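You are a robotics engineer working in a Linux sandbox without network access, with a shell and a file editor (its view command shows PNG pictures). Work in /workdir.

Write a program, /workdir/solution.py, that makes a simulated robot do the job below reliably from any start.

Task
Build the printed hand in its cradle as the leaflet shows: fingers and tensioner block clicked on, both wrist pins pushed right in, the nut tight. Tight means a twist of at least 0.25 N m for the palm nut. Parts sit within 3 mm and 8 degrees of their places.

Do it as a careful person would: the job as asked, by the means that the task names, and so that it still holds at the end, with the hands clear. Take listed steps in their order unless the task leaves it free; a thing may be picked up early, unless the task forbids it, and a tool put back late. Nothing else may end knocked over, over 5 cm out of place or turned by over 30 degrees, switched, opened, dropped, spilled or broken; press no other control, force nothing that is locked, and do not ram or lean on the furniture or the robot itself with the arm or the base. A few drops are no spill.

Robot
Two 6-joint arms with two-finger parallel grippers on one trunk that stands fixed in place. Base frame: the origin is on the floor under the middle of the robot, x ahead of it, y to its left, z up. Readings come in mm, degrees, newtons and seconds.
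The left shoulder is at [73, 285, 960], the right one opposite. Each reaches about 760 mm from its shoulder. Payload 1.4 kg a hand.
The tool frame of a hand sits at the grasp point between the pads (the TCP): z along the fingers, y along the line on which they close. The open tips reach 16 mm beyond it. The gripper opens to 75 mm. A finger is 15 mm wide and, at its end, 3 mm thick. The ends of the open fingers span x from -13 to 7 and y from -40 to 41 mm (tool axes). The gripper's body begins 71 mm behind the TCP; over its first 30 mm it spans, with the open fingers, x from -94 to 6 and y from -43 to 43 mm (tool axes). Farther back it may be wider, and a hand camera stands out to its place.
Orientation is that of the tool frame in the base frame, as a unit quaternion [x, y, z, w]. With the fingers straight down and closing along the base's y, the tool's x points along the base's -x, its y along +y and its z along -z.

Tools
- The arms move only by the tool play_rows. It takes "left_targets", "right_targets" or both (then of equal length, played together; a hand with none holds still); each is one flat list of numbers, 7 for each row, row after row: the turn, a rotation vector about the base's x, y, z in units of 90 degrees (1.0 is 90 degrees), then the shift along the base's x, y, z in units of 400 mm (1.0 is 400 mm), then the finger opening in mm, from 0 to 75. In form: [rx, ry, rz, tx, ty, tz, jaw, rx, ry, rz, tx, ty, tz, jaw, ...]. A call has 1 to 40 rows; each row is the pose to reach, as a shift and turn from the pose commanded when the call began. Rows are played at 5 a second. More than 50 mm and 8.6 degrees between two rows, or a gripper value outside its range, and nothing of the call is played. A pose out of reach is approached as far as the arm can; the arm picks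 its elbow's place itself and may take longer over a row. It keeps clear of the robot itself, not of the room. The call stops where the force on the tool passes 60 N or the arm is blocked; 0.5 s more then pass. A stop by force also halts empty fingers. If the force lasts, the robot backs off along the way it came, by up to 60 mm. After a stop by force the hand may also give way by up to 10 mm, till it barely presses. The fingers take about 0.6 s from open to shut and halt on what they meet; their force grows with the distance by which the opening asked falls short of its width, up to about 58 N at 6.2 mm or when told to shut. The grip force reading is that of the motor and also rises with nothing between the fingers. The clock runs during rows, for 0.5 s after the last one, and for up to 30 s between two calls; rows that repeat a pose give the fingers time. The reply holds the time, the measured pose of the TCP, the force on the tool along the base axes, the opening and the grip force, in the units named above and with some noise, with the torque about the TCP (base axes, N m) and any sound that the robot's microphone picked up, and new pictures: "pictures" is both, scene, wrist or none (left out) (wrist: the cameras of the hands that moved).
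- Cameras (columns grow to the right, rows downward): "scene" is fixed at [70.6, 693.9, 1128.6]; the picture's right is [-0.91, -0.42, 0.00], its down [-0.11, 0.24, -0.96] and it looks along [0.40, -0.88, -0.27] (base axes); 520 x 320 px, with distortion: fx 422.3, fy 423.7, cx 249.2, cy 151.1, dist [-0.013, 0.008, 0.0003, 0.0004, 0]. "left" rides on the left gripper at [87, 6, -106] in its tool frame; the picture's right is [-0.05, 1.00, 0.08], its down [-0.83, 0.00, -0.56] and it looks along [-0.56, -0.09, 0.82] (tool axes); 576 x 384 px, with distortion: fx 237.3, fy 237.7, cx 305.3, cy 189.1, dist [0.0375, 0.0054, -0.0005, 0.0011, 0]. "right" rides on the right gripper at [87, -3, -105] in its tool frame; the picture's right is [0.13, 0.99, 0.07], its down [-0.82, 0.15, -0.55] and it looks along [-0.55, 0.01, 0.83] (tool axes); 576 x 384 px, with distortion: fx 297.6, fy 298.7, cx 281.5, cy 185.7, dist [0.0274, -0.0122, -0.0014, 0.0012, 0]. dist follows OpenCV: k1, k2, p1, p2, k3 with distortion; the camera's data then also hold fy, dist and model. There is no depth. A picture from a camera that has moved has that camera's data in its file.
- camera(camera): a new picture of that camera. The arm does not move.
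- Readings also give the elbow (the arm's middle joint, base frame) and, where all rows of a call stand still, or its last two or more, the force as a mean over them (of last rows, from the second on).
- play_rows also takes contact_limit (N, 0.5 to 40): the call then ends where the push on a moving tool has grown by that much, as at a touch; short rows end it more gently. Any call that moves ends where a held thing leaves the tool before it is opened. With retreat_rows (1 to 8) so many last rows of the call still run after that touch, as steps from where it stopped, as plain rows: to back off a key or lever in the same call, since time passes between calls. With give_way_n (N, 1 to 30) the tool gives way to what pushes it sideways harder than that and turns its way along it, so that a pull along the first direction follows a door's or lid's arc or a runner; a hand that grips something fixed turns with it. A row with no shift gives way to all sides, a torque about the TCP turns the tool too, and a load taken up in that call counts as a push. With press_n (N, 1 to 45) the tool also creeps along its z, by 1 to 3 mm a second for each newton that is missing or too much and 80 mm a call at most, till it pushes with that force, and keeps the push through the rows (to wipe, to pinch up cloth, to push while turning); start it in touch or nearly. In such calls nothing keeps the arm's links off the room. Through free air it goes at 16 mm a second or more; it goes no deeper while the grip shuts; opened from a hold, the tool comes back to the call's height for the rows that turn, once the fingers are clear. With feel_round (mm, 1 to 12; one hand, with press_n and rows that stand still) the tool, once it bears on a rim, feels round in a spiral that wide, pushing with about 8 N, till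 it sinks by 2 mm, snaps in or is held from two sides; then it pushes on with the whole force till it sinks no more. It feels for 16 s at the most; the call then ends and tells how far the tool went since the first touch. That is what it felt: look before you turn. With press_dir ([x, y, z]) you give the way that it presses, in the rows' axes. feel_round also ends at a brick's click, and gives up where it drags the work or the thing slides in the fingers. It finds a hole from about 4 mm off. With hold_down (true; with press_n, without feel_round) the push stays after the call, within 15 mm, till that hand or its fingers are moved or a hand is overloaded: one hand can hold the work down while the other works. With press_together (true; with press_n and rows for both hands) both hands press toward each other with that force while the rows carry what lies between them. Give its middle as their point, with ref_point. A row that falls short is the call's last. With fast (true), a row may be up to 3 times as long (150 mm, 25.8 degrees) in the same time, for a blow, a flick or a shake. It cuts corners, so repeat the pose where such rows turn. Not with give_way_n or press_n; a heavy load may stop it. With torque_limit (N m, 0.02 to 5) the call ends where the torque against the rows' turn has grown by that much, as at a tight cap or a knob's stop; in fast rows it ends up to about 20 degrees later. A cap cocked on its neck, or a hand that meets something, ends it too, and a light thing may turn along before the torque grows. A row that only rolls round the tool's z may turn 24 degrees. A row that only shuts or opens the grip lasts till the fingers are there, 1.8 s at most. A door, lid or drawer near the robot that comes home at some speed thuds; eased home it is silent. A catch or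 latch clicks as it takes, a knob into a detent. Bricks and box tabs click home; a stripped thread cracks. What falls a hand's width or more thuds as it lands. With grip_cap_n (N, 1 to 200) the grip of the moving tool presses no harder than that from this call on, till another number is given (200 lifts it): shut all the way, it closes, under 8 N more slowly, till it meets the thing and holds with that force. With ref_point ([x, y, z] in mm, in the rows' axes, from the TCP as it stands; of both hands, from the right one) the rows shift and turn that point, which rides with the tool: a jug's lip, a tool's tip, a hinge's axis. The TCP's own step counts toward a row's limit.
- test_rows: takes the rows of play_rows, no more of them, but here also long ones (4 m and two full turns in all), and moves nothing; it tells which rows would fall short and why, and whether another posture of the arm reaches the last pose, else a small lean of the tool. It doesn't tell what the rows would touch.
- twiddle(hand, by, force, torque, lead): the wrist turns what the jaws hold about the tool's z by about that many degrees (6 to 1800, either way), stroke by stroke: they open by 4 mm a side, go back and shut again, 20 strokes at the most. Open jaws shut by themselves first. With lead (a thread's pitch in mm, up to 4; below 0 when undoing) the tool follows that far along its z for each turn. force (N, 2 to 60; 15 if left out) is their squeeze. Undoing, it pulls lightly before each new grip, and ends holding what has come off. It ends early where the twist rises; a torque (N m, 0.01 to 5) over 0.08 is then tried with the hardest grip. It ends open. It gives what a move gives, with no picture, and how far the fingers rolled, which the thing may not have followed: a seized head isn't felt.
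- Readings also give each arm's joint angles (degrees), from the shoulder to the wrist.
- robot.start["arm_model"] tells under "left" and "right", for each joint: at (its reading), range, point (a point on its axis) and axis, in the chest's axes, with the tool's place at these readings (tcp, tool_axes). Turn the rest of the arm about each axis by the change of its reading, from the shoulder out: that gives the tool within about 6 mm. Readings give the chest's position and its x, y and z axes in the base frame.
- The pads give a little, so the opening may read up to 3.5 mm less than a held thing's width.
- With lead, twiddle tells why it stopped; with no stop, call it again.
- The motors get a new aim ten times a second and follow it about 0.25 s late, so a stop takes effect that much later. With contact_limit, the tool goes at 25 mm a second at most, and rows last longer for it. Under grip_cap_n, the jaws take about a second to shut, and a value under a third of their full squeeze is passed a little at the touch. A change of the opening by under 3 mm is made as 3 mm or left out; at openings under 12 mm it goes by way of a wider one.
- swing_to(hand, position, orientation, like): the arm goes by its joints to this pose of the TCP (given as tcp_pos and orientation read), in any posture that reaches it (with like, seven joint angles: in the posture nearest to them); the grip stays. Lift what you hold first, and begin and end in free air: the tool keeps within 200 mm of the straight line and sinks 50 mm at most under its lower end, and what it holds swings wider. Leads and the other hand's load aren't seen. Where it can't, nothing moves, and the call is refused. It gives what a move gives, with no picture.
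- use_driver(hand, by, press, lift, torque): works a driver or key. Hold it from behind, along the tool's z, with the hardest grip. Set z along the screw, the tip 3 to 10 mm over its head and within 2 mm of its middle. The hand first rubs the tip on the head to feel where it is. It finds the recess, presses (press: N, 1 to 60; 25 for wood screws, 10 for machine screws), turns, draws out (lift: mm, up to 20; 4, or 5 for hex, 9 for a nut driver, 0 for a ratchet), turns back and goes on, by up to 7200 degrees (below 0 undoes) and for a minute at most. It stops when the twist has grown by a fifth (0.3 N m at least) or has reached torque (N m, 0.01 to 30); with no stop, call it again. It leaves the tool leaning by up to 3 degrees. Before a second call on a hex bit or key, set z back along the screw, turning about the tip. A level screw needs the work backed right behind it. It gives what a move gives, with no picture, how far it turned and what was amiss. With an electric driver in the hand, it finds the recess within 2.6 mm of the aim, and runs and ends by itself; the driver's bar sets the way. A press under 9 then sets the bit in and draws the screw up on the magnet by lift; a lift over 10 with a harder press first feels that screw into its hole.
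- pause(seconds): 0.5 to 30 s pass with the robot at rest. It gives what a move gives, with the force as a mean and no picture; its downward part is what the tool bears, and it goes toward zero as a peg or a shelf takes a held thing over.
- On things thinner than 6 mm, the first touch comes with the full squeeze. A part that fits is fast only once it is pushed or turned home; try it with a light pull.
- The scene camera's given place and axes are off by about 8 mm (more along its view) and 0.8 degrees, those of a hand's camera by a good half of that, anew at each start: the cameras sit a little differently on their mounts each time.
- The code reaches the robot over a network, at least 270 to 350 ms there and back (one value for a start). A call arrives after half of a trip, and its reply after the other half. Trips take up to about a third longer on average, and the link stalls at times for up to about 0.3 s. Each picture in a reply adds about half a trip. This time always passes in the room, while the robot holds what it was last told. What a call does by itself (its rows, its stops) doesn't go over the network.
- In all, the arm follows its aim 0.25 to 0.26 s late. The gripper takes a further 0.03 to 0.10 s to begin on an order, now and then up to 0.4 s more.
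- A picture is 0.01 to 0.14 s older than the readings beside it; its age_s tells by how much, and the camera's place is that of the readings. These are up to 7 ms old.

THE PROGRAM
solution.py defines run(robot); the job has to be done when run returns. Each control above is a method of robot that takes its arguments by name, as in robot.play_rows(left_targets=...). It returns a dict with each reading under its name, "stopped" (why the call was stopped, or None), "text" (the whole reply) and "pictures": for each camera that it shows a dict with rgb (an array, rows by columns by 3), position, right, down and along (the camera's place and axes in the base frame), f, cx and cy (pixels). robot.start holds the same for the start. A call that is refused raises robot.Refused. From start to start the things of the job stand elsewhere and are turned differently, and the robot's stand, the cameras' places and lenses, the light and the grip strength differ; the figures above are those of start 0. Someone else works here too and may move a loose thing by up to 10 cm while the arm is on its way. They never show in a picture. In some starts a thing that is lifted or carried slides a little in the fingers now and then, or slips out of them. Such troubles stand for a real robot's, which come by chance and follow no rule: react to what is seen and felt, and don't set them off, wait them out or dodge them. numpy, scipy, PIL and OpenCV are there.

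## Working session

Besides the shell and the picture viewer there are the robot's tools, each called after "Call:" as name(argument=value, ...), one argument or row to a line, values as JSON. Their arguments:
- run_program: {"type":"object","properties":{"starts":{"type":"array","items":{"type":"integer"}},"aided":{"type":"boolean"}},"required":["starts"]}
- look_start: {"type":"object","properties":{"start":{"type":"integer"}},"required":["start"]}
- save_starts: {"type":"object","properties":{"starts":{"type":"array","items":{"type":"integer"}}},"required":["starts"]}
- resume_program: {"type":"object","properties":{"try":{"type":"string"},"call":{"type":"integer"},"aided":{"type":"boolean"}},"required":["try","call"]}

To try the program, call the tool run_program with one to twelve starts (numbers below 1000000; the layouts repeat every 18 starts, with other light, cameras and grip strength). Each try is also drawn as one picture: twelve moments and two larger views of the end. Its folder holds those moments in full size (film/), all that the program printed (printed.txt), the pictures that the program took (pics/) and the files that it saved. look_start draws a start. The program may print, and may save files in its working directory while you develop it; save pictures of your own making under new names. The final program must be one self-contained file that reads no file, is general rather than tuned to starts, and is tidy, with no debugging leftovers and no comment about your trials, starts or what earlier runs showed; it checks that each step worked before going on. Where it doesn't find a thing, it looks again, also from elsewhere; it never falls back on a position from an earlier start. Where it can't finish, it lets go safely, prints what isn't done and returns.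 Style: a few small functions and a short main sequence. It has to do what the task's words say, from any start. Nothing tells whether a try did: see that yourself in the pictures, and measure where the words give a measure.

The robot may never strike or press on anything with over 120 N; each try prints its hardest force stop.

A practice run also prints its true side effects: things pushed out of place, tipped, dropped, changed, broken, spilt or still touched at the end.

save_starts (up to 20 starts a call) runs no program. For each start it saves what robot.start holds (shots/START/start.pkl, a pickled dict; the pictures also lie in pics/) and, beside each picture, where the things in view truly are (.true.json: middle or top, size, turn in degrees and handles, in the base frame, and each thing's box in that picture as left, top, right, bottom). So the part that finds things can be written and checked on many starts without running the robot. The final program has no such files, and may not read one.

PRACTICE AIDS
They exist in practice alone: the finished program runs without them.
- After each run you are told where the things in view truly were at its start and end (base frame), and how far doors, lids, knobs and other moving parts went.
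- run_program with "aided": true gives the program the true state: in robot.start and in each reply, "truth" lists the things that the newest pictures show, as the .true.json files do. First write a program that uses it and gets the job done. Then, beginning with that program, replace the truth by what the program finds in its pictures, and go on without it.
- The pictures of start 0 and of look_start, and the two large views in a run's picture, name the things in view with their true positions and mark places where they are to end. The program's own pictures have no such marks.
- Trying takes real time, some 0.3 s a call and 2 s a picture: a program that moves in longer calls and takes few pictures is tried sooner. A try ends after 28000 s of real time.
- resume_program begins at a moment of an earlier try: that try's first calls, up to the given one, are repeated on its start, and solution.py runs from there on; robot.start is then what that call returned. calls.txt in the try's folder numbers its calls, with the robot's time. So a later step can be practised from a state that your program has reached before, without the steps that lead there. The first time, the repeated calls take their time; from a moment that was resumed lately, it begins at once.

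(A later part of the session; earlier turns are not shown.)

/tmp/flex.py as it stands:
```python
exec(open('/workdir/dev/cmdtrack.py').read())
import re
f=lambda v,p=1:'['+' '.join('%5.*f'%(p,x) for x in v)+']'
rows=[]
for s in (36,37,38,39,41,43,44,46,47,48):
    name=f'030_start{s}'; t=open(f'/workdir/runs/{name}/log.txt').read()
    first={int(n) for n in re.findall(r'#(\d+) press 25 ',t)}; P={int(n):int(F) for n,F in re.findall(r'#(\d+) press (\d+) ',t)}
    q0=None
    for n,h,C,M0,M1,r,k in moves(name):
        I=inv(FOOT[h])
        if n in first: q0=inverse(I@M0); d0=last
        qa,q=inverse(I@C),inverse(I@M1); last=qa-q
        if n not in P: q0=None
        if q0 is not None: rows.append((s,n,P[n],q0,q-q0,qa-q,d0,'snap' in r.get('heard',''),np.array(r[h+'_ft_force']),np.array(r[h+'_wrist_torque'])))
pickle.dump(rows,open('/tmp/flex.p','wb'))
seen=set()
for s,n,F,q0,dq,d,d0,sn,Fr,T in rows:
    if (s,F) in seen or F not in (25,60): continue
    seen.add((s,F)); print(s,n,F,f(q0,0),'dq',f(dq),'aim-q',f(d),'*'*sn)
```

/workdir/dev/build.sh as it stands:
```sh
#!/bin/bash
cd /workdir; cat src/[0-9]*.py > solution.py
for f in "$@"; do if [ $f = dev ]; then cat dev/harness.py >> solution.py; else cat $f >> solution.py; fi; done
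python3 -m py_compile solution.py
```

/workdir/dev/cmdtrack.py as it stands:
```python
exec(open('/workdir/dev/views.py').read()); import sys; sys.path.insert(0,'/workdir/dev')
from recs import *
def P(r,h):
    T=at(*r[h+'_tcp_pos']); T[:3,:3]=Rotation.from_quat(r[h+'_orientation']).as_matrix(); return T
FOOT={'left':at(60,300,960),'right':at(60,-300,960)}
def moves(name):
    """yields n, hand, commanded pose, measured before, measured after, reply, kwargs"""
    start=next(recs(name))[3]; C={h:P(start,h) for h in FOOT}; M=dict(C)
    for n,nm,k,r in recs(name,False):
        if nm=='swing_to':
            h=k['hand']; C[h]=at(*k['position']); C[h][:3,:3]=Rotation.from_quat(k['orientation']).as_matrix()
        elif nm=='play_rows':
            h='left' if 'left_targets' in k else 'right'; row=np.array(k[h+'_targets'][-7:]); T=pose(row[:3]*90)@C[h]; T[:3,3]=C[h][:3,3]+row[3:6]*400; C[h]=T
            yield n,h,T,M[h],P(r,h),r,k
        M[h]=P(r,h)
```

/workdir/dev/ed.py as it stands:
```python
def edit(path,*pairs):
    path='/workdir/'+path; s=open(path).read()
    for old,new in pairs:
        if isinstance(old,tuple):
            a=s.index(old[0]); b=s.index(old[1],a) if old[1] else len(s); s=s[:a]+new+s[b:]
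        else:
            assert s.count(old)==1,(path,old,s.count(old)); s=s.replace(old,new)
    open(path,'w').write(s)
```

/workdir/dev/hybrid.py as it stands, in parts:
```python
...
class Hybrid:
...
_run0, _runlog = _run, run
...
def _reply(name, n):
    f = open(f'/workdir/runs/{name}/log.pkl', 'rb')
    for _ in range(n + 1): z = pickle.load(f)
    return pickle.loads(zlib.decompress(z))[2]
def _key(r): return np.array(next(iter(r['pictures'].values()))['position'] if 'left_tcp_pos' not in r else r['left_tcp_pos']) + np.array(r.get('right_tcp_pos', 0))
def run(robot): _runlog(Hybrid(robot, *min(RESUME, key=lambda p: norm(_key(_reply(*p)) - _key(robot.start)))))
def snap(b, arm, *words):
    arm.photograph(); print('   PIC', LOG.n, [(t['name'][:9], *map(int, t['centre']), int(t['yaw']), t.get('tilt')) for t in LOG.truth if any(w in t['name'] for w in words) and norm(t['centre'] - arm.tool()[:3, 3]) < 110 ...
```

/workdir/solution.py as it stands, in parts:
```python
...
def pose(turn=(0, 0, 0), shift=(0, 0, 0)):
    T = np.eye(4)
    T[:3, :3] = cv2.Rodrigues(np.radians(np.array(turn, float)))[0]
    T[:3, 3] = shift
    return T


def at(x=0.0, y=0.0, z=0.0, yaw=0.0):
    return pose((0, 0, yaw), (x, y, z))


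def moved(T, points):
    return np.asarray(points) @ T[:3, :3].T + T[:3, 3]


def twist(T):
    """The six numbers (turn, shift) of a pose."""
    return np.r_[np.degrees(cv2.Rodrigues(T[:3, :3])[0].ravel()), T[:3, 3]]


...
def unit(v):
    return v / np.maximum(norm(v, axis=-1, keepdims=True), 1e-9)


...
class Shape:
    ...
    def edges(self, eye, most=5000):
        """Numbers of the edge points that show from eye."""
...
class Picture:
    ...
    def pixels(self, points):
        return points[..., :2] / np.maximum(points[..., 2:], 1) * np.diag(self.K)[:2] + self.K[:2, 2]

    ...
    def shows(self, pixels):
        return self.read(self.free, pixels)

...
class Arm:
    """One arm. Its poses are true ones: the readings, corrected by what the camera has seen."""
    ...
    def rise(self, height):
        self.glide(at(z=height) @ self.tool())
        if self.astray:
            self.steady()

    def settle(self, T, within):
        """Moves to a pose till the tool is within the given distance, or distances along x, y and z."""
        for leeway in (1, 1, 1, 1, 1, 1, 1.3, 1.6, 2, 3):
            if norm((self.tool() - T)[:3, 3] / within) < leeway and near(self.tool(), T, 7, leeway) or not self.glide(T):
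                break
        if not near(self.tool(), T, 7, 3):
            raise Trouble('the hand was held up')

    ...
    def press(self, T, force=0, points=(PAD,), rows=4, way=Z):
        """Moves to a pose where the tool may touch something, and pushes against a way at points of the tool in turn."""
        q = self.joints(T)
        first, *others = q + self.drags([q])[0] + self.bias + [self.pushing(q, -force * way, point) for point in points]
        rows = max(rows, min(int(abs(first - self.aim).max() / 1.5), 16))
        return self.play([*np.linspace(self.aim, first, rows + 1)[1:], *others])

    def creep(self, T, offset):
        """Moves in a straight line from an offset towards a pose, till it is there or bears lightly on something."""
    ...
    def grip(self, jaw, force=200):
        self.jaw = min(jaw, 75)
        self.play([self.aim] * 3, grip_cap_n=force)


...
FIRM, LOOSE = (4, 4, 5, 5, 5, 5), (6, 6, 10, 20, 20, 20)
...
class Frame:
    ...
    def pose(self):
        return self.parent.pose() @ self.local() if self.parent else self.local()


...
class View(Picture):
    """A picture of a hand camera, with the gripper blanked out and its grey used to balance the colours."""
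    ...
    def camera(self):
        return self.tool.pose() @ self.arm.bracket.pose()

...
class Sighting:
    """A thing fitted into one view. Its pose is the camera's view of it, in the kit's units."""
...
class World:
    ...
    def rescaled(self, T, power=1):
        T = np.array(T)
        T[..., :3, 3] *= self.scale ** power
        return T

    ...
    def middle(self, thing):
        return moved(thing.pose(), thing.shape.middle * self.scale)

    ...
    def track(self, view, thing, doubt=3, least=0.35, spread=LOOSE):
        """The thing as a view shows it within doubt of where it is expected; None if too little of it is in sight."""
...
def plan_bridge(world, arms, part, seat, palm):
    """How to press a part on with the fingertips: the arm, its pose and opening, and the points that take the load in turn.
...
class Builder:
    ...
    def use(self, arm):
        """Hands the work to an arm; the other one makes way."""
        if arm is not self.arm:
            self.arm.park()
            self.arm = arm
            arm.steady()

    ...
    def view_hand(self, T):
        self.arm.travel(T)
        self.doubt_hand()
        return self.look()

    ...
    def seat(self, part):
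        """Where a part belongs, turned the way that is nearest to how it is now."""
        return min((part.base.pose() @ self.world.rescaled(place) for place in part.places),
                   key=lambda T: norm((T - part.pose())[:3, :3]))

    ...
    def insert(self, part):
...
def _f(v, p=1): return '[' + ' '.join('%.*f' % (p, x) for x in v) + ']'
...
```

```bash
cd /workdir && sed -i 's/; P={/; PR={/; s/not in P:/not in PR:/; s/P\[n\]/PR[n]/' /tmp/flex.py && python3 /tmp/flex.py
```

```text
36 132 25 [    2    52    56    69   -13   -81] dq [  0.0   0.2   1.3  -0.7  -0.1   0.3] aim-q [  0.1   7.3   3.9   4.6  -0.7   0.9] 
36 135 60 [    2    52    56    69   -13   -81] dq [ -0.1   2.1   0.8  -1.3  -1.1  -0.0] aim-q [  0.3  16.2   8.1  -2.1  -1.0  -0.5] 
37 154 25 [   -1    36    85    59   -13   -78] dq [  0.1   0.5   0.2   0.5  -0.1   0.3] aim-q [ -0.1   6.7   4.3   1.7  -0.8   0.3] 
37 157 60 [   -1    36    85    59   -13   -78] dq [ -0.1   1.3   0.7  -0.4  -0.5   0.3] aim-q [  0.0  13.5   7.5  -1.3  -1.5  -0.3] 
38 412 25 [   -8    35    86    60    14    86] dq [ -0.1   1.4  -0.7   2.1  -0.0  -0.3] aim-q [  0.0   7.2   5.2   8.5   1.4  -2.4] *
39 117 25 [  -14    34    92    57   -15   -85] dq [ -0.1   0.4   0.0   0.9  -0.2   0.5] aim-q [  0.1   6.2   4.2   1.9  -0.5   0.6] 
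39 359 60 [  -10    37    88    58   -16   -95] dq [ -0.0   1.6  -0.3   1.2  -0.2   0.6] aim-q [ -0.1  14.0   7.5  -1.9   0.3   0.7] 
41 120 25 [   -4    47    68    65    -9   -77] dq [ -0.0   0.6   0.2   0.6  -0.0  -0.1] aim-q [ -0.0   7.7   4.7   2.3  -3.8   0.4] 
41 123 60 [   -4    47    68    65    -9   -77] dq [ -0.2   1.6   0.6  -0.5  -1.0  -0.5] aim-q [  0.5  15.3   8.1  -2.7  -7.4  -0.5] 
43 111 25 [  -13    53    53    77   -16   -82] dq [ -0.0   0.5  -0.2   1.2   0.0   0.6] aim-q [  0.3   8.0   5.4   2.7  -1.2   0.9] 
43 114 60 [  -13    53    53    77   -16   -82] dq [ -0.2   0.9   0.8   0.2  -0.3   0.3] aim-q [  0.4  17.6   8.3  -4.0  -1.9  -0.6] 
44 157 25 [   -0    37    85    55   -14   -78] dq [  0.1   0.7   0.2   0.4  -0.0   0.4] aim-q [  0.1   7.1   4.3   2.8  -1.2   0.7] 
44 160 60 [   -0    37    85    55   -14   -78] dq [ -0.1   1.7   0.7  -0.6  -0.8  -0.0] aim-q [  0.2  13.9   7.5   0.6  -1.8   0.3] 
46 111 25 [   -2    49    62    68    -9   -84] dq [  0.0   1.0  -0.2   0.7  -0.3   0.0] aim-q [  0.0   7.8   4.5   2.4  -3.4   0.5] 
46 114 60 [   -2    49    62    68    -9   -84] dq [ -0.2   1.8   0.8  -1.1  -1.3  -0.6] aim-q [  0.5  15.5   7.7  -4.6  -7.4  -0.9] 
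47 118 25 [  -24    60    47    57   -27   -49] dq [ -0.6   0.0   1.4  -0.3  -1.4   2.0] aim-q [  0.7   8.4   4.6   8.7   3.4   1.2] *
47 392 60 [  -24    60    47    58   -27   -49] dq [ -0.5   1.4   0.8  -2.2  -1.8   1.0] aim-q [  0.7  15.7   6.9   4.7   6.4  -0.0] 
48 239 25 [   17    58    44    71   -18   -51] dq [ -0.4   0.6   0.0   1.1  -1.4   0.5] aim-q [  0.5   9.1   5.4   6.0   0.5   1.5] *
```

```bash
cd /workdir && cat src/50_world.py
```

```text
# ---------------------------------------------------------------- what has been seen

HUES = {'purple': (265, 35), 'red': (357, 16), 'orange': (21, 14), 'yellow': (47, 16), 'green': (125, 55),
        'blue': (222, 25), 'pink': (335, 20), 'brass': (43, 18)}
# How far a pose may be off: turns about x, y and z, then shifts.
ON_TABLE, ON_CRADLE = (0.5, 0.5, 30, 50, 50, 0.3), (6, 6, 30, 50, 50, 1.5)
IN_PLACE, LIFTED = (0.4, 0.4, 1.5, 1.5, 1, 0.4), (3, 3, 1.5, 1.5, 1, 6)
GRIPPED, SLIPPED = (2, 3, 2, 1, 0.7, 1), (3, 15, 3, 6, 1, 6)
FIRM, LOOSE = (4, 4, 5, 5, 5, 5), (6, 6, 10, 20, 20, 20)


class Estimate:
    """Robust least squares over everything seen so far."""

    def __init__(self):
        self.x, self.spread, self.facts = np.zeros(0), np.zeros(0), []

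    def unknowns(self, *spread):
        self.x, self.spread = np.r_[self.x, np.zeros(len(spread))], np.r_[self.spread, spread]
        return np.arange(len(self.x))[-len(spread):]

    def learn(self, index, misfit):
        """Notes that misfit(), six numbers that depend on the given unknowns, should vanish."""
        now, slopes = misfit(), np.zeros((6, len(index)))
        for column, i in enumerate(index):
            self.x[i] += 0.01
            slopes[:, column] = (misfit() - now) / 0.01
            self.x[i] -= 0.01
        self.facts.append((slopes.ravel(), np.tile(index, 6), [len(index)] * 6, now - slopes @ self.x[index]))

    def solve(self):
        slopes, columns, counts, base = map(np.concatenate, zip(*self.facts))
        slopes = sparse.csr_matrix((slopes, columns, np.r_[0, np.cumsum(counts)]), (len(base), len(self.x)))
        for tolerance in (1000, 100, 20, 20):
            misfit = ((base + slopes @ self.x).reshape(-1, 6) ** 2).sum(1)
            weighted = slopes.T @ sparse.diags(np.repeat(1 / (1 + misfit / tolerance), 6))
            self.x = spsolve((weighted @ slopes + sparse.diags(self.spread ** -2)).tocsc(), -weighted @ base)


class Frame:
    """A pose that hangs on another one, with six unknown corrections about a pivot."""

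    def __init__(self, estimate, parent, base, spread, pivot=None):
        self.estimate, self.parent, self.base, self.own = estimate, parent, base, estimate.unknowns(*spread)
        self.pivot = base if pivot is None else at(*pivot)
        self.beyond = inv(self.pivot) @ base

    def unknowns(self):
        return np.r_[self.parent.unknowns(), self.own] if self.parent else self.own

    def local(self):
        return self.pivot @ untwist(self.estimate.x[self.own]) @ self.beyond

    def pose(self):
        return self.parent.pose() @ self.local() if self.parent else self.local()


class Posture:
    """Where an arm's tool truly is at given joint readings."""

    def __init__(self, arm, q):
        self.unknowns, self.pose = arm.unknowns, functools.partial(arm.real, q)


class Hand:
    """An arm's tool as it stood for its latest picture: what a held thing hangs on."""

    def __init__(self, arm):
        self.arm = arm

    def unknowns(self):
        return self.arm.view.tool.unknowns()

    def pose(self):
        return self.arm.view.tool.pose()


class View(Picture):
    """A picture of a hand camera, with the gripper blanked out and its grey used to balance the colours."""

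    def __init__(self, arm, data, opening):
        super().__init__(data)
        self.arm = arm
        q = inverse(inv(arm.foot.base) @ camera_pose(data) @ inv(arm.bracket.base))
        self.stretch = ramp(q[2], 45, 20) ** 2  # the readings are least true with the elbow nearly straight
        self.tool = Frame(arm.estimate, Posture(arm, q), np.eye(4), np.repeat([0.15 + self.stretch / 3, 0.6 + 6 * self.stretch], 3))
        gripper = np.zeros(self.free.shape, np.uint8)
        for corners, _ in jaw_solids(arm.side, opening) + [(box(-94, 2, -48, 48, -110, -70), 'own')]:
            cv2.fillConvexPoly(gripper, cv2.convexHull(np.int32(self.pixels(moved(inv(arm.bracket.pose()), corners)))), 1)
        self.free &= cv2.dilate(gripper, np.ones((7, 7))) == 0
        grey = np.median(unit(self.rgb[gripper > 0] + 2.0), axis=0)
        hsv = cv2.cvtColor(cv2.GaussianBlur(np.float32(self.rgb / grey), (0, 0), 0.8), cv2.COLOR_RGB2HSV)
        self.hsv = np.float16(hsv / (1, 1, np.median(hsv[self.free, 2])))

    def camera(self):
        return self.tool.pose() @ self.arm.bracket.pose()

    def likeness(self, colour, pixels):
        """How much the given pixels look like a colour, from 0 to 1."""
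        hue, saturation, value = np.moveaxis(np.float32(self.read(self.hsv, pixels)), -1, 0)
        if colour == 'black':
            return ramp(value, 1.0, 0.4) * ramp(saturation * value, 0.3, 0.1)
        if colour == 'white':
            return ramp(value, 0.5, 1.2) * ramp(saturation, 0.35, 0.08)
        if colour == 'grey':
            return ramp(saturation, 0.35, 0.15)
        middle, width = HUES[colour]
        return np.exp(-(((hue - middle + 180) % 360 - 180) / width) ** 2) * ramp(saturation, 0.1, 0.8 if 0 < middle < 60 else 0.6)


class Thing:
    def __init__(self, name, colour, solids, spacing=1.2):
        self.name, self.colour, self.shape, self.frame = name, colour, Shape(solids, spacing), None
        self.rests = [self.touching(at())]
        self.least_score = {'white': 0.38, 'black': 0.27, 'brass': 0.27}.get(colour, 0.19)

    def touching(self, T):
        """A pose like T in which the thing just touches the ground."""
        return at(z=-moved(T, self.shape.corners)[:, 2].min()) @ T

    def unknowns(self):
        return self.frame.unknowns()

    def pose(self):
        return self.frame.pose()


def nearest_rest(rests, T):
    return max(rests, key=lambda rest: rest[2, :3] @ T[2, :3])


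class Sighting:
    """A thing fitted into one view. Its pose is the camera's view of it, in the kit's units."""

    def __init__(self, view, thing, guess, index, spread=LOOSE):
        self.view, self.thing, shape = view, thing, thing.shape
        self.pose, self.firmness = view.fit(shape, guess, index, spread)
        self.edges = view.agreement(shape, [self.pose], index, 0.3)[0]
        pixels = view.pixels(moved(self.pose, shape.skin))
        shown = view.shows(pixels) & ~shape.hides(inv(self.pose)[:3, 3], shape.skin)
        matches = [view.likeness(colour, pixels[shown & (shape.skin_paints == paint)])
                   for paint, colour in (('own', thing.colour), ('black', 'black'))]
        self.colours = min([match.mean() for match in matches if len(match) > 4], default=0)
        self.score = self.edges * np.sqrt(self.colours)


class World:
    def __init__(self, things):
        self.estimate, self.things = Estimate(), things
        self.table = Frame(self.estimate, None, at(400, 0, 742), (0.01, 0.01, 0.01, 0.01, 0.01, 12))
        self.size = self.estimate.unknowns(6)

    @property
    def scale(self):
        return 0.95 + self.estimate.x[self.size[0]] / 100

    @property
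    def level(self):
        return self.table.pose()[2, 3]

    def rescaled(self, T, power=1):
        T = np.array(T)
        T[..., :3, 3] *= self.scale ** power
        return T

    def seen_from(self, view, T):
        return self.rescaled(inv(view.camera()) @ T, -1)

    def floor(self, spot):
        """The height of what a thing would lie on at a spot: the table or the cradle."""
        cradle, column = self.things[0], np.array([(*spot[:2], self.level + height) for height in range(20)])
        if not cradle.frame:
            return self.level
        inside = cradle.shape.depths(moved(inv(cradle.pose()), column) / self.scale).min(1) < 0.5
        return column[inside, 2].max(initial=self.level)

    def middle(self, thing):
        return moved(thing.pose(), thing.shape.middle * self.scale)

    def distances(self, points, part=None, part_pose=None):
        """How far points are from the known things, up to 15 mm. A part may be taken to lie at another pose."""
        distances = np.full(len(points), 15.0)
        for thing in self.things:
            if thing.frame:
                inside = moved(inv(part_pose if thing is part else thing.pose()), points) / self.scale
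                close = norm(inside - thing.shape.middle, axis=1) < thing.shape.radius + 15
                if close.any():
                    distances[close] = np.minimum(distances[close], thing.shape.depths(inside[close]).min(1))
        return distances

    def hidden(self, view, points, skip=None, margin=-0.3):
        """Which points lie behind a thing whose place is known."""
        hidden, eye = np.zeros(len(points), bool), view.camera()[:3, 3]
        rays = unit(points - eye)
        for thing in self.things:
            if thing.frame and thing is not skip:
                close = ~hidden & (norm(np.cross(rays, self.middle(thing) - eye), axis=1) < thing.shape.radius + 5)
                if close.any():
                    inward = inv(thing.pose())
                    hidden[close] = thing.shape.hides(moved(inward, eye) / self.scale,
                                                     moved(inward, points[close]) / self.scale, margin)
        return hidden

    def open_edges(self, view, thing, seen):
        """The edge points of a thing that a view shows, and their share of those that face it."""
        index = thing.shape.edges(inv(seen)[:3, 3])
        points = moved(seen, thing.shape.points[index])
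        shown = view.shows(view.pixels(points)) & (points[:, 2] > 20)
        shown[shown] = ~self.hidden(view, moved(view.camera(), points[shown] * self.scale), thing)
        return index[shown], shown.sum() / max(len(index), 1)

    def accept(self, sighting):
        view, frame = sighting.view, sighting.thing.frame
        ray = sighting.pose[:3, :3].T @ moved(sighting.pose, sighting.thing.shape.middle)
        doubt = inv(sighting.firmness + np.eye(6) * 1e-4) + np.diag([12 / sighting.thing.shape.radius] * 3 + [0.25] * 3) ** 2
        doubt[3:, 3:] += np.outer(ray, ray) * (0.6 / sighting.thing.shape.radius) ** 2
        weight = np.linalg.cholesky(inv(doubt)).T
        index = np.unique(np.r_[view.tool.unknowns(), view.arm.bracket.own, frame.unknowns(), self.size])
        self.estimate.learn(index, lambda: weight @ twist(inv(sighting.pose) @ self.seen_from(view, frame.pose())))

    def put(self, thing, T, parent, spread, pivot=None):
        """Hangs a thing on a parent at about pose T. The spread is meant along the parent's axes."""
        local = inv(parent.pose()) @ T
        thing.frame = Frame(self.estimate, parent, local, spread, local[:3, 3] if pivot is None else pivot)

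    def track(self, view, thing, doubt=3, least=0.35, spread=LOOSE):
        """The thing as a view shows it within doubt of where it is expected; None if too little of it is in sight."""
        seen = self.seen_from(view, thing.pose())
        middle = moved(seen, thing.shape.middle)
        if middle[2] < 0.45 * norm(middle) - thing.shape.radius or norm(middle) > 400 + 3 * thing.shape.radius:
            return None
        index, share = self.open_edges(view, thing, seen)
        if share >= least:
            steps = around(doubt, max(norm(middle) / 220, doubt / 20))
            poses = shifted(seen, steps, steps)
            seen = poses[view.agreement(thing.shape, poses, index[::len(index) // 200 + 1], 1.2).argmax()]
            index, share = self.open_edges(view, thing, seen)
        return Sighting(view, thing, seen, index, spread) if share >= least else None

    def spots(self, views, thing, centre, reach):
        """Places on the table where the views show a patch of a thing's colour, the clearest first."""
        x, y = np.meshgrid(around(reach[0], 3), around(reach[1], 3))
        points = moved(centre, np.dstack([x, y, 0 * x]))
        points[..., 2] = self.level + 0.6 * np.ptp(thing.shape.corners[:, 2])
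        window = np.ones((int(thing.shape.radius / 3) * 2 + 3,) * 2)
        total, weights = np.zeros(x.shape), np.full(x.shape, 0.1)
        for view in views:
            seen = moved(inv(view.camera()), points)
            pixels, distance = view.pixels(seen), norm(seen, axis=2)
            shown = view.shows(pixels) & (seen[..., 2] > 20) & (distance < 500 + 2 * thing.shape.radius)
            like = np.ones(x.shape, np.float32)
            like[shown] = view.likeness(thing.colour, pixels[shown])
            weight = shown * (300 / distance) ** 2
            total += weight * cv2.morphologyEx(like, cv2.MORPH_TOPHAT, window)
            weights += weight
        like = np.subtract(*[cv2.GaussianBlur(total / weights, (0, 0), thing.shape.radius / k) for k in (10, 3)])
        peaks = (like == cv2.dilate(like, window)) & (like > 0.03)
        return points[peaks][np.argsort(-like[peaks])]

    def witnesses(self, views, thing, spot):
        """The views that show a spot and what lies around it, the nearest first."""
        ring = spot + prism(np.vstack([circle(0, 0, k * thing.shape.radius, 6) for k in (0.3, 0.7)]), 0, 0)
        shares = [(view.shows(view.pixels(moved(inv(view.camera()), ring))) & ~self.hidden(view, ring, thing, 1)).mean()
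                  for view in views]
        ranked = [(norm(view.camera()[:3, 3] - spot) / share ** 2, view) for view, share in zip(views, shares) if share > 0.7]
        return [view for distance, view in sorted(ranked, key=lambda pair: pair[0]) if distance < 550 + 3 * thing.shape.radius]

    def examine(self, view, thing, spot, rests):
        """The best sighting of a thing that lies near a spot."""
        shape, floor, sightings = thing.shape, self.floor(spot), []
        steps = around(4 + shape.radius / 4, max(norm(spot - view.camera()[:3, 3]) / 160, shape.radius / 20))
        for rest in rests:
            lying, scores, guesses = self.rescaled(at(*-moved(rest, shape.middle)[:2]) @ rest), [], []
            for yaw in range(0, 360, 10):
                poses = self.seen_from(view, shifted(at(*spot[:2], floor, yaw) @ lying, steps, steps))
                agreement = view.agreement(shape, poses, shape.edges(inv(poses[len(poses) // 2])[:3, 3], 200), 1.2)
                scores.append(agreement.max())
                guesses.append(poses[agreement.argmax()])
            peaks = scores * (scores >= np.maximum(np.roll(scores, 1), np.roll(scores, -1)))
            sightings += [Sighting(view, thing, guesses[i], shape.edges(inv(guesses[i])[:3, 3], 600))
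                          for i in np.argsort(-peaks)[:3]]
        best = max(sightings, key=lambda sighting: sighting.score)
        return min((sighting for sighting in sightings if sighting is best or sighting.score > 0.7 * best.score),
                   key=lambda sighting: view.unexplained(shape, sighting.pose, moved(best.pose, shape.middle)))

    def apart(self, view, thing):
        """How clear of other black the table is round a black thing, which a corner of anything dark resembles."""
        ring = prism(circle(*self.middle(thing)[:2], 1.8 * thing.shape.radius), self.level, self.level)
        pixels = view.pixels(moved(inv(view.camera()), ring))
        dark = view.likeness('black', pixels) * view.shows(pixels) * ~self.hidden(view, ring)
        return 1 - dark.mean() * (thing.colour == 'black')

    def find(self, thing, views, centre, reach):
        """Looks for a thing within reach (x, y) of a pose on the table. Tells whether it was found."""
        best, tried, rests = (thing.least_score, None, []), 0, thing.rests if thing.touched else thing.rests[:1]
        for spot in self.spots(views, thing, centre, reach)[:80]:
            witnesses = self.witnesses(views, thing, spot)[:4] if tried < 8 else []
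            tried += bool(witnesses)
            for view in witnesses[:2]:
                self.put(thing, self.grounded(self.examine(view, thing, spot, rests), rests), self.table, ON_TABLE)
                sightings = list(filter(None, (self.track(view, thing, 4, 0.6, FIRM) for view in witnesses)))
                score = sum(sighting.score * self.apart(sighting.view, thing) for sighting in sightings) / (len(sightings) + 0.2)
                best = max(best, (score, thing.frame, sightings), key=lambda trial: trial[0])
        thing.score, thing.frame, sightings = best
        for sighting in sightings:
            self.accept(sighting)
        self.estimate.solve()
        return bool(sightings)

    def lying(self, thing, T, rests):
        """The pose in which a thing comes to lie when it is let go at pose T."""
        rest, middle = self.rescaled(nearest_rest(rests, T)), thing.shape.middle * self.scale
        spot = moved(T, middle)
        return at(*spot[:2], self.floor(spot), yaw_of(T @ inv(rest))) @ at(*-moved(rest, middle)[:2]) @ rest

    def grounded(self, sighting, rests):
        """The lying pose that looks most like a sighting."""
        camera, thing = sighting.view.camera(), sighting.thing
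        T, middle = camera @ self.rescaled(sighting.pose), thing.shape.middle * self.scale
        ray, drop = moved(T, middle) - camera[:3, 3], moved(self.lying(thing, T, rests) - T, middle)[2]
        return self.lying(thing, at(*ray * drop / ray[2]) @ T, rests)

    def calibrate(self, views, things):
        """Learns the arms' errors, the table's height and the kit's size from parts that several views show."""
        sightings, known = [], len(self.estimate.facts)
        for thing in things:
            found = [self.examine(view, thing, spot, thing.rests[:1]) for view in views
                     for spot in self.spots([view], thing, at(450, -100), (330, 800))[:2] if self.witnesses([view], thing, spot)]
            best = max(found, key=lambda sighting: sighting.score, default=None)
            if best and best.score > 0.25:
                self.put(thing, self.grounded(best, thing.rests[:1]), self.table, ON_TABLE)
                sightings += [sighting for sighting in found if sighting.score > 0.6 * best.score
                              and near(self.grounded(sighting, thing.rests[:1]), thing.pose(), 80, 20)]
        for _ in range(3):
            del self.estimate.facts[known:]
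            for sighting in sightings:
                self.accept(sighting)
            self.estimate.solve()

    def find_fixture(self, thing, views, centre, reach, exact=True):
        """Finds a large thing by its outline, within reach (x, y, turn) of a pose on the table."""
        for step, blur in ((8, 4), (2, 1.2)):
            poses = np.vstack([shifted(centre @ at(yaw=yaw), around(reach[0], step), around(reach[1], step))
                               for yaw in around(reach[2], step / 2)])
            scores = 0
            for view in views:
                seen = self.seen_from(view, poses @ self.rescaled(thing.rests[0]))
                index = thing.shape.edges(inv(seen[len(seen) // 2])[:3, 3], 150)
                scores += view.agreement(thing.shape, seen, index, blur)
            centre, reach = poses[scores.argmax()], (12, 12, 6)
        self.put(thing, centre @ self.rescaled(thing.rests[0]), self.table, (0.1, 0.1, 10, 30, 30, 1))
        sightings = [sighting for view in views if (sighting := self.track(view, thing, 3, 0.25)) and sighting.edges > 0.2]
        for sighting in sightings if exact else []:
            self.accept(sighting)
        self.estimate.solve()
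        return len(sightings) > 1
```

```bash
cd /workdir && cat > dev/x_sweep.py <<'E'

RESUME = [('030_start41', 111), ('030_start46', 102), ('030_start37', 415), ('030_start43', 376), ('030_start36', 269), ('030_start44', 149)]
def state(b, arm, part, label):
    w, palm = b.world, b.parts[0]
    view = View(arm, b.arms[0].robot.camera(camera=arm.side)['pictures'][arm.side], arm.opening)
    out = {}
    for thing in (b.cradle, palm, part):
        seen = SEEN.get(thing.name)
        if seen is None: seen = w.track(view, thing, 6, 0.05, FIRM).pose
        index = thing.shape.edges(inv(seen)[:3, 3]); index = index[view.shows(view.pixels(moved(seen, thing.shape.points[index])))]
        out[thing] = SEEN[thing.name] = Sighting(view, thing, seen, index, FIRM).pose
    rel = twist(inv(inv(palm.pose()) @ b.seat(part)) @ w.rescaled(inv(out[palm]) @ out[part]))
    tool = inv(w.rescaled(out[part])) @ inv(arm.bracket.pose())
    tips = moved(tool, [(x, s * (arm.opening / 2 + 1.35), 14.2) for s in (1, -1) for x in (5.7, -6.4)])
    tips = tips[:2] if tips[0, 0] > tips[2, 0] else tips[2:]
    tr = [(int(t['centre'][2]), t.get('tilt')) for p in (palm, part) for t in [min(LOG.truth, key=lambda t: norm(t['centre'] - w.middle(p)))]]
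    print(LOG.n, label, 'F', _f(arm.force, 0), _f(arm.torque[:2], 2), 'palm', _f(twist(inv(out[b.cradle]) @ out[palm])[:2]), 'rel', _f(rel), 'tip', _f(tips[0]), _f(tips[1]), tr, *arm.sounds)
SEEN = {}
def experiment(b):
    part = b.held
    before = b.seat(part)
    arm, T, opening, points = plan_bridge(b.world, b.arms, part, before, b.parts[0])
    b.use(arm); b.sounds.clear(); arm.grip(opening); b.view_hand(at(z=35) @ T)
    change = b.seat(part) @ inv(before)
    arm.settle(at(z=8) @ change @ T, (1, 1, 3)); arm.creep(change @ T, 7 * Z)
    print('planned tips', _f(moved(inv(before) @ T, (5.7, opening / 2 + 1.35, 14.2))), _f(moved(inv(before) @ T, (-6.4, opening / 2 + 1.35, 14.2))), 'middle', part.shape.middle[0] * b.world.scale)
    state(b, arm, part, 'touch')
    T = arm.tool(); spot = b.seat(part) @ b.world.rescaled(at(part.shape.middle[0], 0, 18))
    back = unit(points[0] - points[-1])
    for F, d in [(20, 30), (45, 30)] + [(45, d) for d in range(50, -70, -10)]:
        Arm.press.__closure__[1].cell_contents(arm, T, F, [moved(inv(T), spot[:3, 3] + d * back)])
        state(b, arm, part, f'{F} {d}')
        if arm.sounds: break
    arm.press(T); arm.rise(40)
E
dev/build.sh dev dev/hybrid.py dev/x_sweep.py; python3 - <<'E'
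import sys; sys.path.insert(0,'/workdir')
import solution
print([c.cell_contents for c in solution.Arm.press.__closure__])
E
```

```text
[<function _press at 0x7f2e1bd2b600>, <function Arm.press at 0x7f2e1bd25120>]
```

Call:
resume_program(
  try="030_start41",
  call=111,
  aided=true,
)

```text
start 41: the program ran to its end; ended at 243 s after 2 calls; force stops 0; side effects: none; picture: runs/031_start41/film.png
truly, at the start (base frame, mm): printed palm middle [264.0, -137.0, 751.0], turned -92.0 degrees; tendon bar middle [339.0, -494.0, 739.0], turned 175.0 degrees; palm cover middle [428.0, -119.0, 737.0], turned 84.0 degrees; forearm cuff middle [656.0, 8.0, 758.0], turned -113.0 degrees; wrist pin middle [495.0, -90.0, 740.0], turned -69.0 degrees; wrist pin middle [367.0, 53.0, 740.0], turned 79.0 degrees; thumb link middle [590.0, -632.0, 741.0], turned -103.0 degrees; thumb tip middle [266.0, -369.0, 741.0], turned 63.0 degrees; finger link middle [403.0, -684.0, 741.0], turned -57.0 degrees; finger tip middle [273.0, -20.0, 741.0], turned 61.0 degrees; finger link middle [409.0, -472.0, 741.0], turned -10.0 degrees; finger tip middle [472.0, -561.0, 741.0], turned 153.0 degrees; finger link middle [292.0, -641.0, 741.0], turned 149.0 degrees; finger tip middle [372.0, -547.0, 741.0], turned 17.0 degrees; finger link middle [496.0, -438.0, 741.0], turned 30.0 degrees; finger tip middle [421.0, 152.0, 741.0], turned 150.0 degrees
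truly, at the end (base frame, mm): printed palm middle [448.0, -308.0, 771.0], turned -87.0 degrees; tendon bar middle [339.0, -494.0, 739.0], turned 175.0 degrees; palm cover middle [428.0, -119.0, 737.0], turned 84.0 degrees; forearm cuff middle [656.0, 8.0, 758.0], turned -113.0 degrees; wrist pin middle [495.0, -90.0, 740.0], turned -69.0 degrees; wrist pin middle [367.0, 53.0, 740.0], turned 79.0 degrees; thumb link middle [590.0, -632.0, 741.0], turned -103.0 degrees; thumb tip middle [266.0, -369.0, 741.0], turned 63.0 degrees; finger link middle [403.0, -684.0, 741.0], turned -57.0 degrees; finger tip middle [273.0, -20.0, 741.0], turned 61.0 degrees; finger link middle [409.0, -472.0, 741.0], turned -10.0 degrees; finger tip middle [472.0, -561.0, 741.0], turned 153.0 degrees; finger link middle [292.0, -641.0, 741.0], turned 149.0 degrees; finger tip middle [372.0, -547.0, 741.0], turned 17.0 degrees; finger link middle [509.0, -358.0, 762.0], turned -87.0 degrees; finger tip middle [421.0, 152.0, 741.0], turned 150.0 degrees
```

Call:
resume_program(
  try="030_start46",
  call=102,
  aided=true,
)

```text
start 46: the program ran to its end; ended at 224 s after 2 calls; force stops 0; side effects: none; picture: runs/032_start46/film.png
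truly, at the start (base frame, mm): printed palm middle [605.0, -47.0, 762.0], turned -68.0 degrees; tendon bar middle [449.0, -140.0, 750.0], turned 168.0 degrees; palm cover middle [477.0, -20.0, 748.0], turned -9.0 degrees; forearm cuff middle [294.0, -138.0, 770.0], turned -167.0 degrees; wrist pin middle [500.0, 141.0, 751.0], turned -151.0 degrees; wrist pin middle [499.0, -465.0, 751.0], turned -78.0 degrees; thumb link middle [604.0, -208.0, 752.0], turned -29.0 degrees; thumb tip middle [370.0, -629.0, 752.0], turned -7.0 degrees; finger link middle [491.0, -591.0, 752.0], turned 25.0 degrees; finger tip middle [381.0, -460.0, 752.0], turned 132.0 degrees; finger link middle [328.0, -531.0, 752.0], turned -73.0 degrees; finger tip middle [433.0, -693.0, 752.0], turned 72.0 degrees; finger link middle [305.0, -673.0, 752.0], turned 62.0 degrees; finger tip middle [336.0, -23.0, 752.0], turned 113.0 degrees; finger link middle [256.0, -367.0, 752.0], turned -160.0 degrees; finger tip middle [266.0, 20.0, 752.0], turned -61.0 degrees
truly, at the end (base frame, mm): printed palm middle [464.0, -298.0, 784.0], turned -83.0 degrees; tendon bar middle [449.0, -140.0, 750.0], turned 168.0 degrees; palm cover middle [477.0, -20.0, 748.0], turned -9.0 degrees; forearm cuff middle [294.0, -138.0, 770.0], turned -167.0 degrees; wrist pin middle [500.0, 141.0, 751.0], turned -151.0 degrees; wrist pin middle [499.0, -465.0, 751.0], turned -78.0 degrees; thumb link middle [604.0, -208.0, 752.0], turned -29.0 degrees; thumb tip middle [370.0, -629.0, 752.0], turned -7.0 degrees; finger link middle [491.0, -591.0, 752.0], turned 25.0 degrees; finger tip middle [381.0, -460.0, 752.0], turned 132.0 degrees; finger link middle [328.0, -531.0, 752.0], turned -73.0 degrees; finger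 tip middle [433.0, -693.0, 752.0], turned 72.0 degrees; finger link middle [305.0, -673.0, 752.0], turned 62.0 degrees; finger tip middle [336.0, -23.0, 752.0], turned 113.0 degrees; finger link middle [531.0, -347.0, 775.0], turned -84.0 degrees; finger tip middle [266.0, 20.0, 752.0], turned -61.0 degrees
```

```bash
cd /workdir && tail -14 runs/031_start41/log.txt | cut -c1-200
```

```text
  File "solution.py", line 556, in play
    reply = self.note(self.robot.play_rows(**{self.side + '_targets': np.ravel(rows).tolist()}, **options))
                      ~~~~~~~~~~~~~~~~~~~~^^^^^^^^^^^^^^^^^^^^^^^^^^^^^^^^^^^^^^^^^^^^^^^^^^^^^^^^^^^^^^^^
  File "solution.py", line 1850, in call
    r = getattr(s.r, name)(**kw); s.n += 1; s.put(name, kw, r); s.last = r
  File "solution.py", line 1926, in call
    if s.live: return getattr(s.robot, name)(**kw)
                      ~~~~~~~~~~~~~~~~~~~~~~^^^^^^
           ~~~~~~~~~~~~^^
Refused: row 1 steps farther than a row can; nothing moved
```

```bash
cd /workdir && grep -n -B6 -A22 LIVE runs/031_start41/log.txt | cut -c1-150 | grep -v '\^\^'; diff <(head -26 runs/031_start41/log.txt | cut -c1-100) <(head -26 runs/030_start41/log.txt| cut -c1-100) | head; tail -3 runs/031_start41/calls.txt | cut -c1-300
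```

```text
115-      #368 press 22 [-1 1 21] [-0.02 -0.01 -0.03] [-0.1 0.7 0.0 3.1 0.6 1.5]
116-      #369 press 32 [2 -0 29] [-0.04 -0.11 -0.02] [0.0 2.2 -0.1 10.9 0.5 6.8]
117-      #370 press 42 [0 0 36] [-0.13 -0.07 -0.05] [-0.0 1.9 0.0 10.4 -0.7 8.0]
118-      #371 press 52 [-7 2 44] [-0.07 -0.02 -0.03] [0.0 2.1 0.0 10.9 -0.5 9.4]
119-  #376 RESULT green tip e=0.61 c=0.71 lat 4.1 ray -0.9 rot 2.2 [-0.2 0.0 0.6 1.0 -0.7 0.1] | true [-1.7 -0.8 0.6] -97 0
120-  #376 BRIDGE left [65] [-19 55 51 76 2 88]
121:LIVE
122-  #376 BRIDGE left [65] [-19 55 51 76 2 88]
123-Traceback (most recent call last):
124-  File "solution.py", line 1934, in _run
125-    try: _run0(robot)
127-  File "solution.py", line 1820, in run
128-    builder.add(part)
130-  File "solution.py", line 1897, in _add2
131-    try: return _add(b, p)
133-  File "solution.py", line 1796, in add
134-    self.fasten(part)
136-  File "solution.py", line 1862, in g
137-    out = f(*a, **k); after(out, *a); return out
138-  File "solution.py", line 1779, in fasten
139-    if part.clicks and not self.click_home(part):
141-  File "solution.py", line 1670, in click_home
142-    return snapped or self.bridge(part) or self.bridge(part) or self.tug(part)
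--
161-
162-Traceback (most recent call last):
163-  File "solution.py", line 1913, in run
164-    try: _run(LOG)
166-  File "solution.py", line 1935, in _run
167:    except Stop: print('LIVE'); experiment(B)
169-  File "solution.py", line 1966, in experiment
170-    b.use(arm); b.sounds.clear(); arm.grip(opening); b.view_hand(at(z=35) @ T)
172-  File "solution.py", line 1442, in view_hand
173-    self.arm.travel(T)
175-  File "solution.py", line 657, in travel
176-    self.follow(self.joints(np.array(waypoints)))
178-  File "solution.py", line 579, in follow
179-    mishap = self.play(batch)
180-  File "solution.py", line 556, in play
181-    reply = self.note(self.robot.play_rows(**{self.side + '_targets': np.ravel(rows).tolist()}, **options))
183-  File "solution.py", line 1850, in call
184-    r = getattr(s.r, name)(**kw); s.n += 1; s.put(name, kw, r); s.last = r
185-  File "solution.py", line 1926, in call
186-    if s.live: return getattr(s.robot, name)(**kw)
1,26c1,26
< STOCK scale 0.989 level 745.6 [435 237 765 -4 0] [686 269 745 -6 0] 0.48 0.44 0.33 0.40 0.37 0.44 0.
< #40 t=45 PLAN palm at [404 484 746 -91 0] left cost 9 w 15 lean -6  
<   #45 confirm True e=0.64 c=0.74 lat 0.3 ray -1.9 rot 0.6 | true [-0.5 0.9 0.2] 179 0
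<   #48 confirm True e=0.64 c=0.86 lat 0.2 ray -0.7 rot 0.2 | true [-0.4 0.5 0.3] 179 0
<   #54 hold w=13.9 e=0.66 c=0.87 lat 0.4 ray -1.4 rot 0.6 [0.2 0.3 0.5 -0.6 0.1 -1.3] | true [-0.5 0.
<   #56 hold w=13.9 e=0.66 c=0.77 lat 0.1 ray -0.8 rot 0.4 [-0.0 0.0 0.4 -0.5 0.1 -1.5] | true [-0.8 -
<   #58 hold w=13.9 e=0.65 c=0.79 lat 0.1 ray -0.5 rot 0.3 [-0.1 0.0 0.4 -0.4 0.0 -1.6] | true [-0.5 0
<   #65 hold w=13.9 e=0.65 c=0.78 lat 0.1 ray -0.6 rot 0.4 [0.0 -0.1 0.5 -0.3 0.1 -1.6] | true [-0.6 -
<   #65 LOWER palm [-0.1 0.0 -0.1 0.3 0.0 2.1] base 
110 210.8 s play_rows
111 211.1 s camera
112 242.8 s play_rows
```

```bash
cd /workdir && python3 - <<'E'
import sys; sys.path.insert(0,'dev')
from ed import edit
edit('dev/hybrid.py',(('def _key(r)','def snap('),"""def _gap(a, b): return np.median([min(norm(np.subtract(s['centre'], t['centre'])) for s in a['truth']) for t in b['truth']])
def run(robot):
    here = robot.camera(camera='scene')
    _runlog(Hybrid(robot, *min(RESUME, key=lambda p: min(_gap(_reply(p[0], 0), here), _gap(here, _reply(*p))))))
"""))
E
dev/build.sh dev dev/hybrid.py dev/x_sweep.py; python3 - <<'E'
import sys; sys.path.insert(0,'/workdir')
import solution as S, pickle, zlib
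# offline smoke test: a fake robot that keeps returning the logged replies after the resume point
class Fake:
    class Refused(Exception): pass
    start=None
    def camera(s,camera): return S._reply('030_start41',0 if camera=='scene' else 114)
    def play_rows(s,**k): return S._reply('030_start41',116)
import os; os.chdir('/tmp')
S.run(Fake())
E
grep -A12 LIVE /tmp/log.txt | cut -c1-220
```

```text
LIVE
  #111 BRIDGE right [38] [-5 47 68 65 -9 -76]
planned tips [-22.1 4.2 19.8] [-20.7 16.1 21.6] middle 18.13318456074556
117 touch F [-5 -1 0] [-0.01 -0.03] palm [0.1 -0.2] rel [0.8 -1.3 -0.6 0.5 0.3 0.4] tip [17.0 -0.1 51.0] [18.3 11.8 52.6] [(771, 0), (762, 0)]
119 20 30 F [-5 -1 0] [-0.01 -0.03] palm [0.1 -0.2] rel [0.9 -1.3 -0.7 0.5 0.3 0.5] tip [17.0 -0.1 50.9] [18.3 11.9 52.6] [(771, 0), (762, 0)]
121 45 30 F [-5 -1 0] [-0.01 -0.03] palm [0.1 -0.2] rel [1.0 -1.3 -0.7 0.5 0.3 0.5] tip [17.0 0.0 50.9] [18.3 11.9 52.6] [(771, 0), (762, 0)]
123 45 50 F [-5 -1 0] [-0.01 -0.03] palm [0.1 -0.2] rel [0.9 -1.4 -0.7 0.6 0.3 0.4] tip [17.1 -0.1 50.9] [18.3 11.9 52.6] [(771, 0), (762, 0)]
125 45 40 F [-5 -1 0] [-0.01 -0.03] palm [0.1 -0.2] rel [0.9 -1.4 -0.7 0.6 0.3 0.4] tip [17.1 -0.0 50.9] [18.3 11.9 52.6] [(771, 0), (762, 0)]
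127 45 30 F [-5 -1 0] [-0.01 -0.03] palm [0.1 -0.2] rel [1.0 -1.4 -0.7 0.5 0.3 0.5] tip [17.0 0.0 50.9] [18.3 11.9 52.6] [(771, 0), (762, 0)]
129 45 20 F [-5 -1 0] [-0.01 -0.03] palm [0.1 -0.2] rel [0.9 -1.4 -0.7 0.5 0.3 0.5] tip [17.0 -0.1 50.9] [18.3 11.9 52.6] [(771, 0), (762, 0)]
131 45 10 F [-5 -1 0] [-0.01 -0.03] palm [0.1 -0.2] rel [0.9 -1.4 -0.7 0.6 0.3 0.5] tip [17.0 -0.0 50.9] [18.3 11.9 52.6] [(771, 0), (762, 0)]
133 45 0 F [-5 -1 0] [-0.01 -0.03] palm [0.1 -0.2] rel [0.9 -1.4 -0.7 0.5 0.3 0.4] tip [17.1 -0.0 50.9] [18.3 11.9 52.6] [(771, 0), (762, 0)]
135 45 -10 F [-5 -1 0] [-0.01 -0.03] palm [0.1 -0.2] rel [0.9 -1.4 -0.7 0.6 0.3 0.4] tip [17.1 -0.0 50.9] [18.3 11.9 52.6] [(771, 0), (762, 0)]
```

Call:
resume_program(
  try="030_start41",
  call=111,
  aided=true,
)

```text
start 41: the program ran to its end; ended at 290 s after 40 calls; force stops 0; side effects: none; picture: runs/033_start41/film.png
truly, at the start (base frame, mm): printed palm middle [264.0, -137.0, 751.0], turned -92.0 degrees; tendon bar middle [339.0, -494.0, 739.0], turned 175.0 degrees; palm cover middle [428.0, -119.0, 737.0], turned 84.0 degrees; forearm cuff middle [656.0, 8.0, 758.0], turned -113.0 degrees; wrist pin middle [495.0, -90.0, 740.0], turned -69.0 degrees; wrist pin middle [367.0, 53.0, 740.0], turned 79.0 degrees; thumb link middle [590.0, -632.0, 741.0], turned -103.0 degrees; thumb tip middle [266.0, -369.0, 741.0], turned 63.0 degrees; finger link middle [403.0, -684.0, 741.0], turned -57.0 degrees; finger tip middle [273.0, -20.0, 741.0], turned 61.0 degrees; finger link middle [409.0, -472.0, 741.0], turned -10.0 degrees; finger tip middle [472.0, -561.0, 741.0], turned 153.0 degrees; finger link middle [292.0, -641.0, 741.0], turned 149.0 degrees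; finger tip middle [372.0, -547.0, 741.0], turned 17.0 degrees; finger link middle [496.0, -438.0, 741.0], turned 30.0 degrees; finger tip middle [421.0, 152.0, 741.0], turned 150.0 degrees
truly, at the end (base frame, mm): printed palm middle [449.0, -309.0, 771.0], turned -87.0 degrees; tendon bar middle [339.0, -494.0, 739.0], turned 175.0 degrees; palm cover middle [428.0, -119.0, 737.0], turned 84.0 degrees; forearm cuff middle [656.0, 8.0, 758.0], turned -113.0 degrees; wrist pin middle [495.0, -90.0, 740.0], turned -69.0 degrees; thumb link middle [590.0, -632.0, 741.0], turned -103.0 degrees; thumb tip middle [266.0, -369.0, 741.0], turned 63.0 degrees; finger link middle [403.0, -684.0, 741.0], turned -57.0 degrees; finger tip middle [273.0, -20.0, 741.0], turned 61.0 degrees; finger link middle [409.0, -472.0, 741.0], turned -10.0 degrees; finger tip middle [472.0, -561.0, 741.0], turned 153.0 degrees; finger link middle [292.0, -641.0, 741.0], turned 149.0 degrees; finger tip middle [372.0, -547.0, 741.0], turned 17.0 degrees; finger link middle [510.0, -359.0, 762.0], turned -87.0 degrees; finger tip middle [421.0, 152.0, 741.0], turned 150.0 degrees; palm nut middle [242.0, 67.0, 738.0], turned 22.0 degrees
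```

Call:
resume_program(
  try="030_start37",
  call=415,
  aided=true,
)

```text
start 37: the program ran to its end; ended at 819 s after 44 calls; force stops 0; side effects: none; picture: runs/034_start37/film.png
truly, at the start (base frame, mm): printed palm middle [526.0, 55.0, 759.0], turned 24.0 degrees; tendon bar middle [325.0, -771.0, 749.0], turned -58.0 degrees; palm cover middle [404.0, -52.0, 746.0], turned 110.0 degrees; forearm cuff middle [261.0, -108.0, 766.0], turned -160.0 degrees; wrist pin middle [498.0, -200.0, 750.0], turned -92.0 degrees; wrist pin middle [574.0, -555.0, 750.0], turned -153.0 degrees; thumb link middle [294.0, -557.0, 750.0], turned 59.0 degrees; thumb tip middle [419.0, -398.0, 750.0], turned -61.0 degrees; finger link middle [490.0, -539.0, 750.0], turned -102.0 degrees; finger tip middle [334.0, -511.0, 750.0], turned 101.0 degrees; finger link middle [531.0, -105.0, 750.0], turned 21.0 degrees; finger tip middle [271.0, 54.0, 750.0], turned 104.0 degrees; finger link middle [571.0, -446.0, 750.0], turned 23.0 degrees; finger tip middle [223.0, -268.0, 750.0], turned 76.0 degrees; finger link middle [238.0, -629.0, 750.0], turned -89.0 degrees; finger tip middle [309.0, 128.0, 750.0], turned 14.0 degrees
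truly, at the end (base frame, mm): printed palm middle [398.0, -274.0, 778.0], turned -83.0 degrees; tendon bar middle [325.0, -771.0, 749.0], turned -58.0 degrees; palm cover middle [402.0, -63.0, 746.0], turned 112.0 degrees; forearm cuff middle [261.0, -108.0, 766.0], turned -160.0 degrees; wrist pin middle [498.0, -200.0, 750.0], turned -92.0 degrees; wrist pin middle [574.0, -555.0, 750.0], turned -153.0 degrees; thumb link middle [399.0, -218.0, 769.0], turned -83.0 degrees; thumb tip middle [419.0, -398.0, 750.0], turned -61.0 degrees; finger link middle [453.0, -238.0, 769.0], turned -82.0 degrees; finger tip middle [334.0, -511.0, 750.0], turned 101.0 degrees; finger link middle [463.0, -262.0, 769.0], turned -83.0 degrees; finger tip middle [271.0, 54.0, 750.0], turned 104.0 degrees; finger link middle [464.0, -289.0, 769.0], turned -83.0 degrees; finger tip middle [500.0, -287.0, 770.0], turned -84.0 degrees; finger link middle [457.0, -316.0, 769.0], turned -84.0 degrees; finger tip middle [486.0, -318.0, 769.0], turned -84.0 degrees
```

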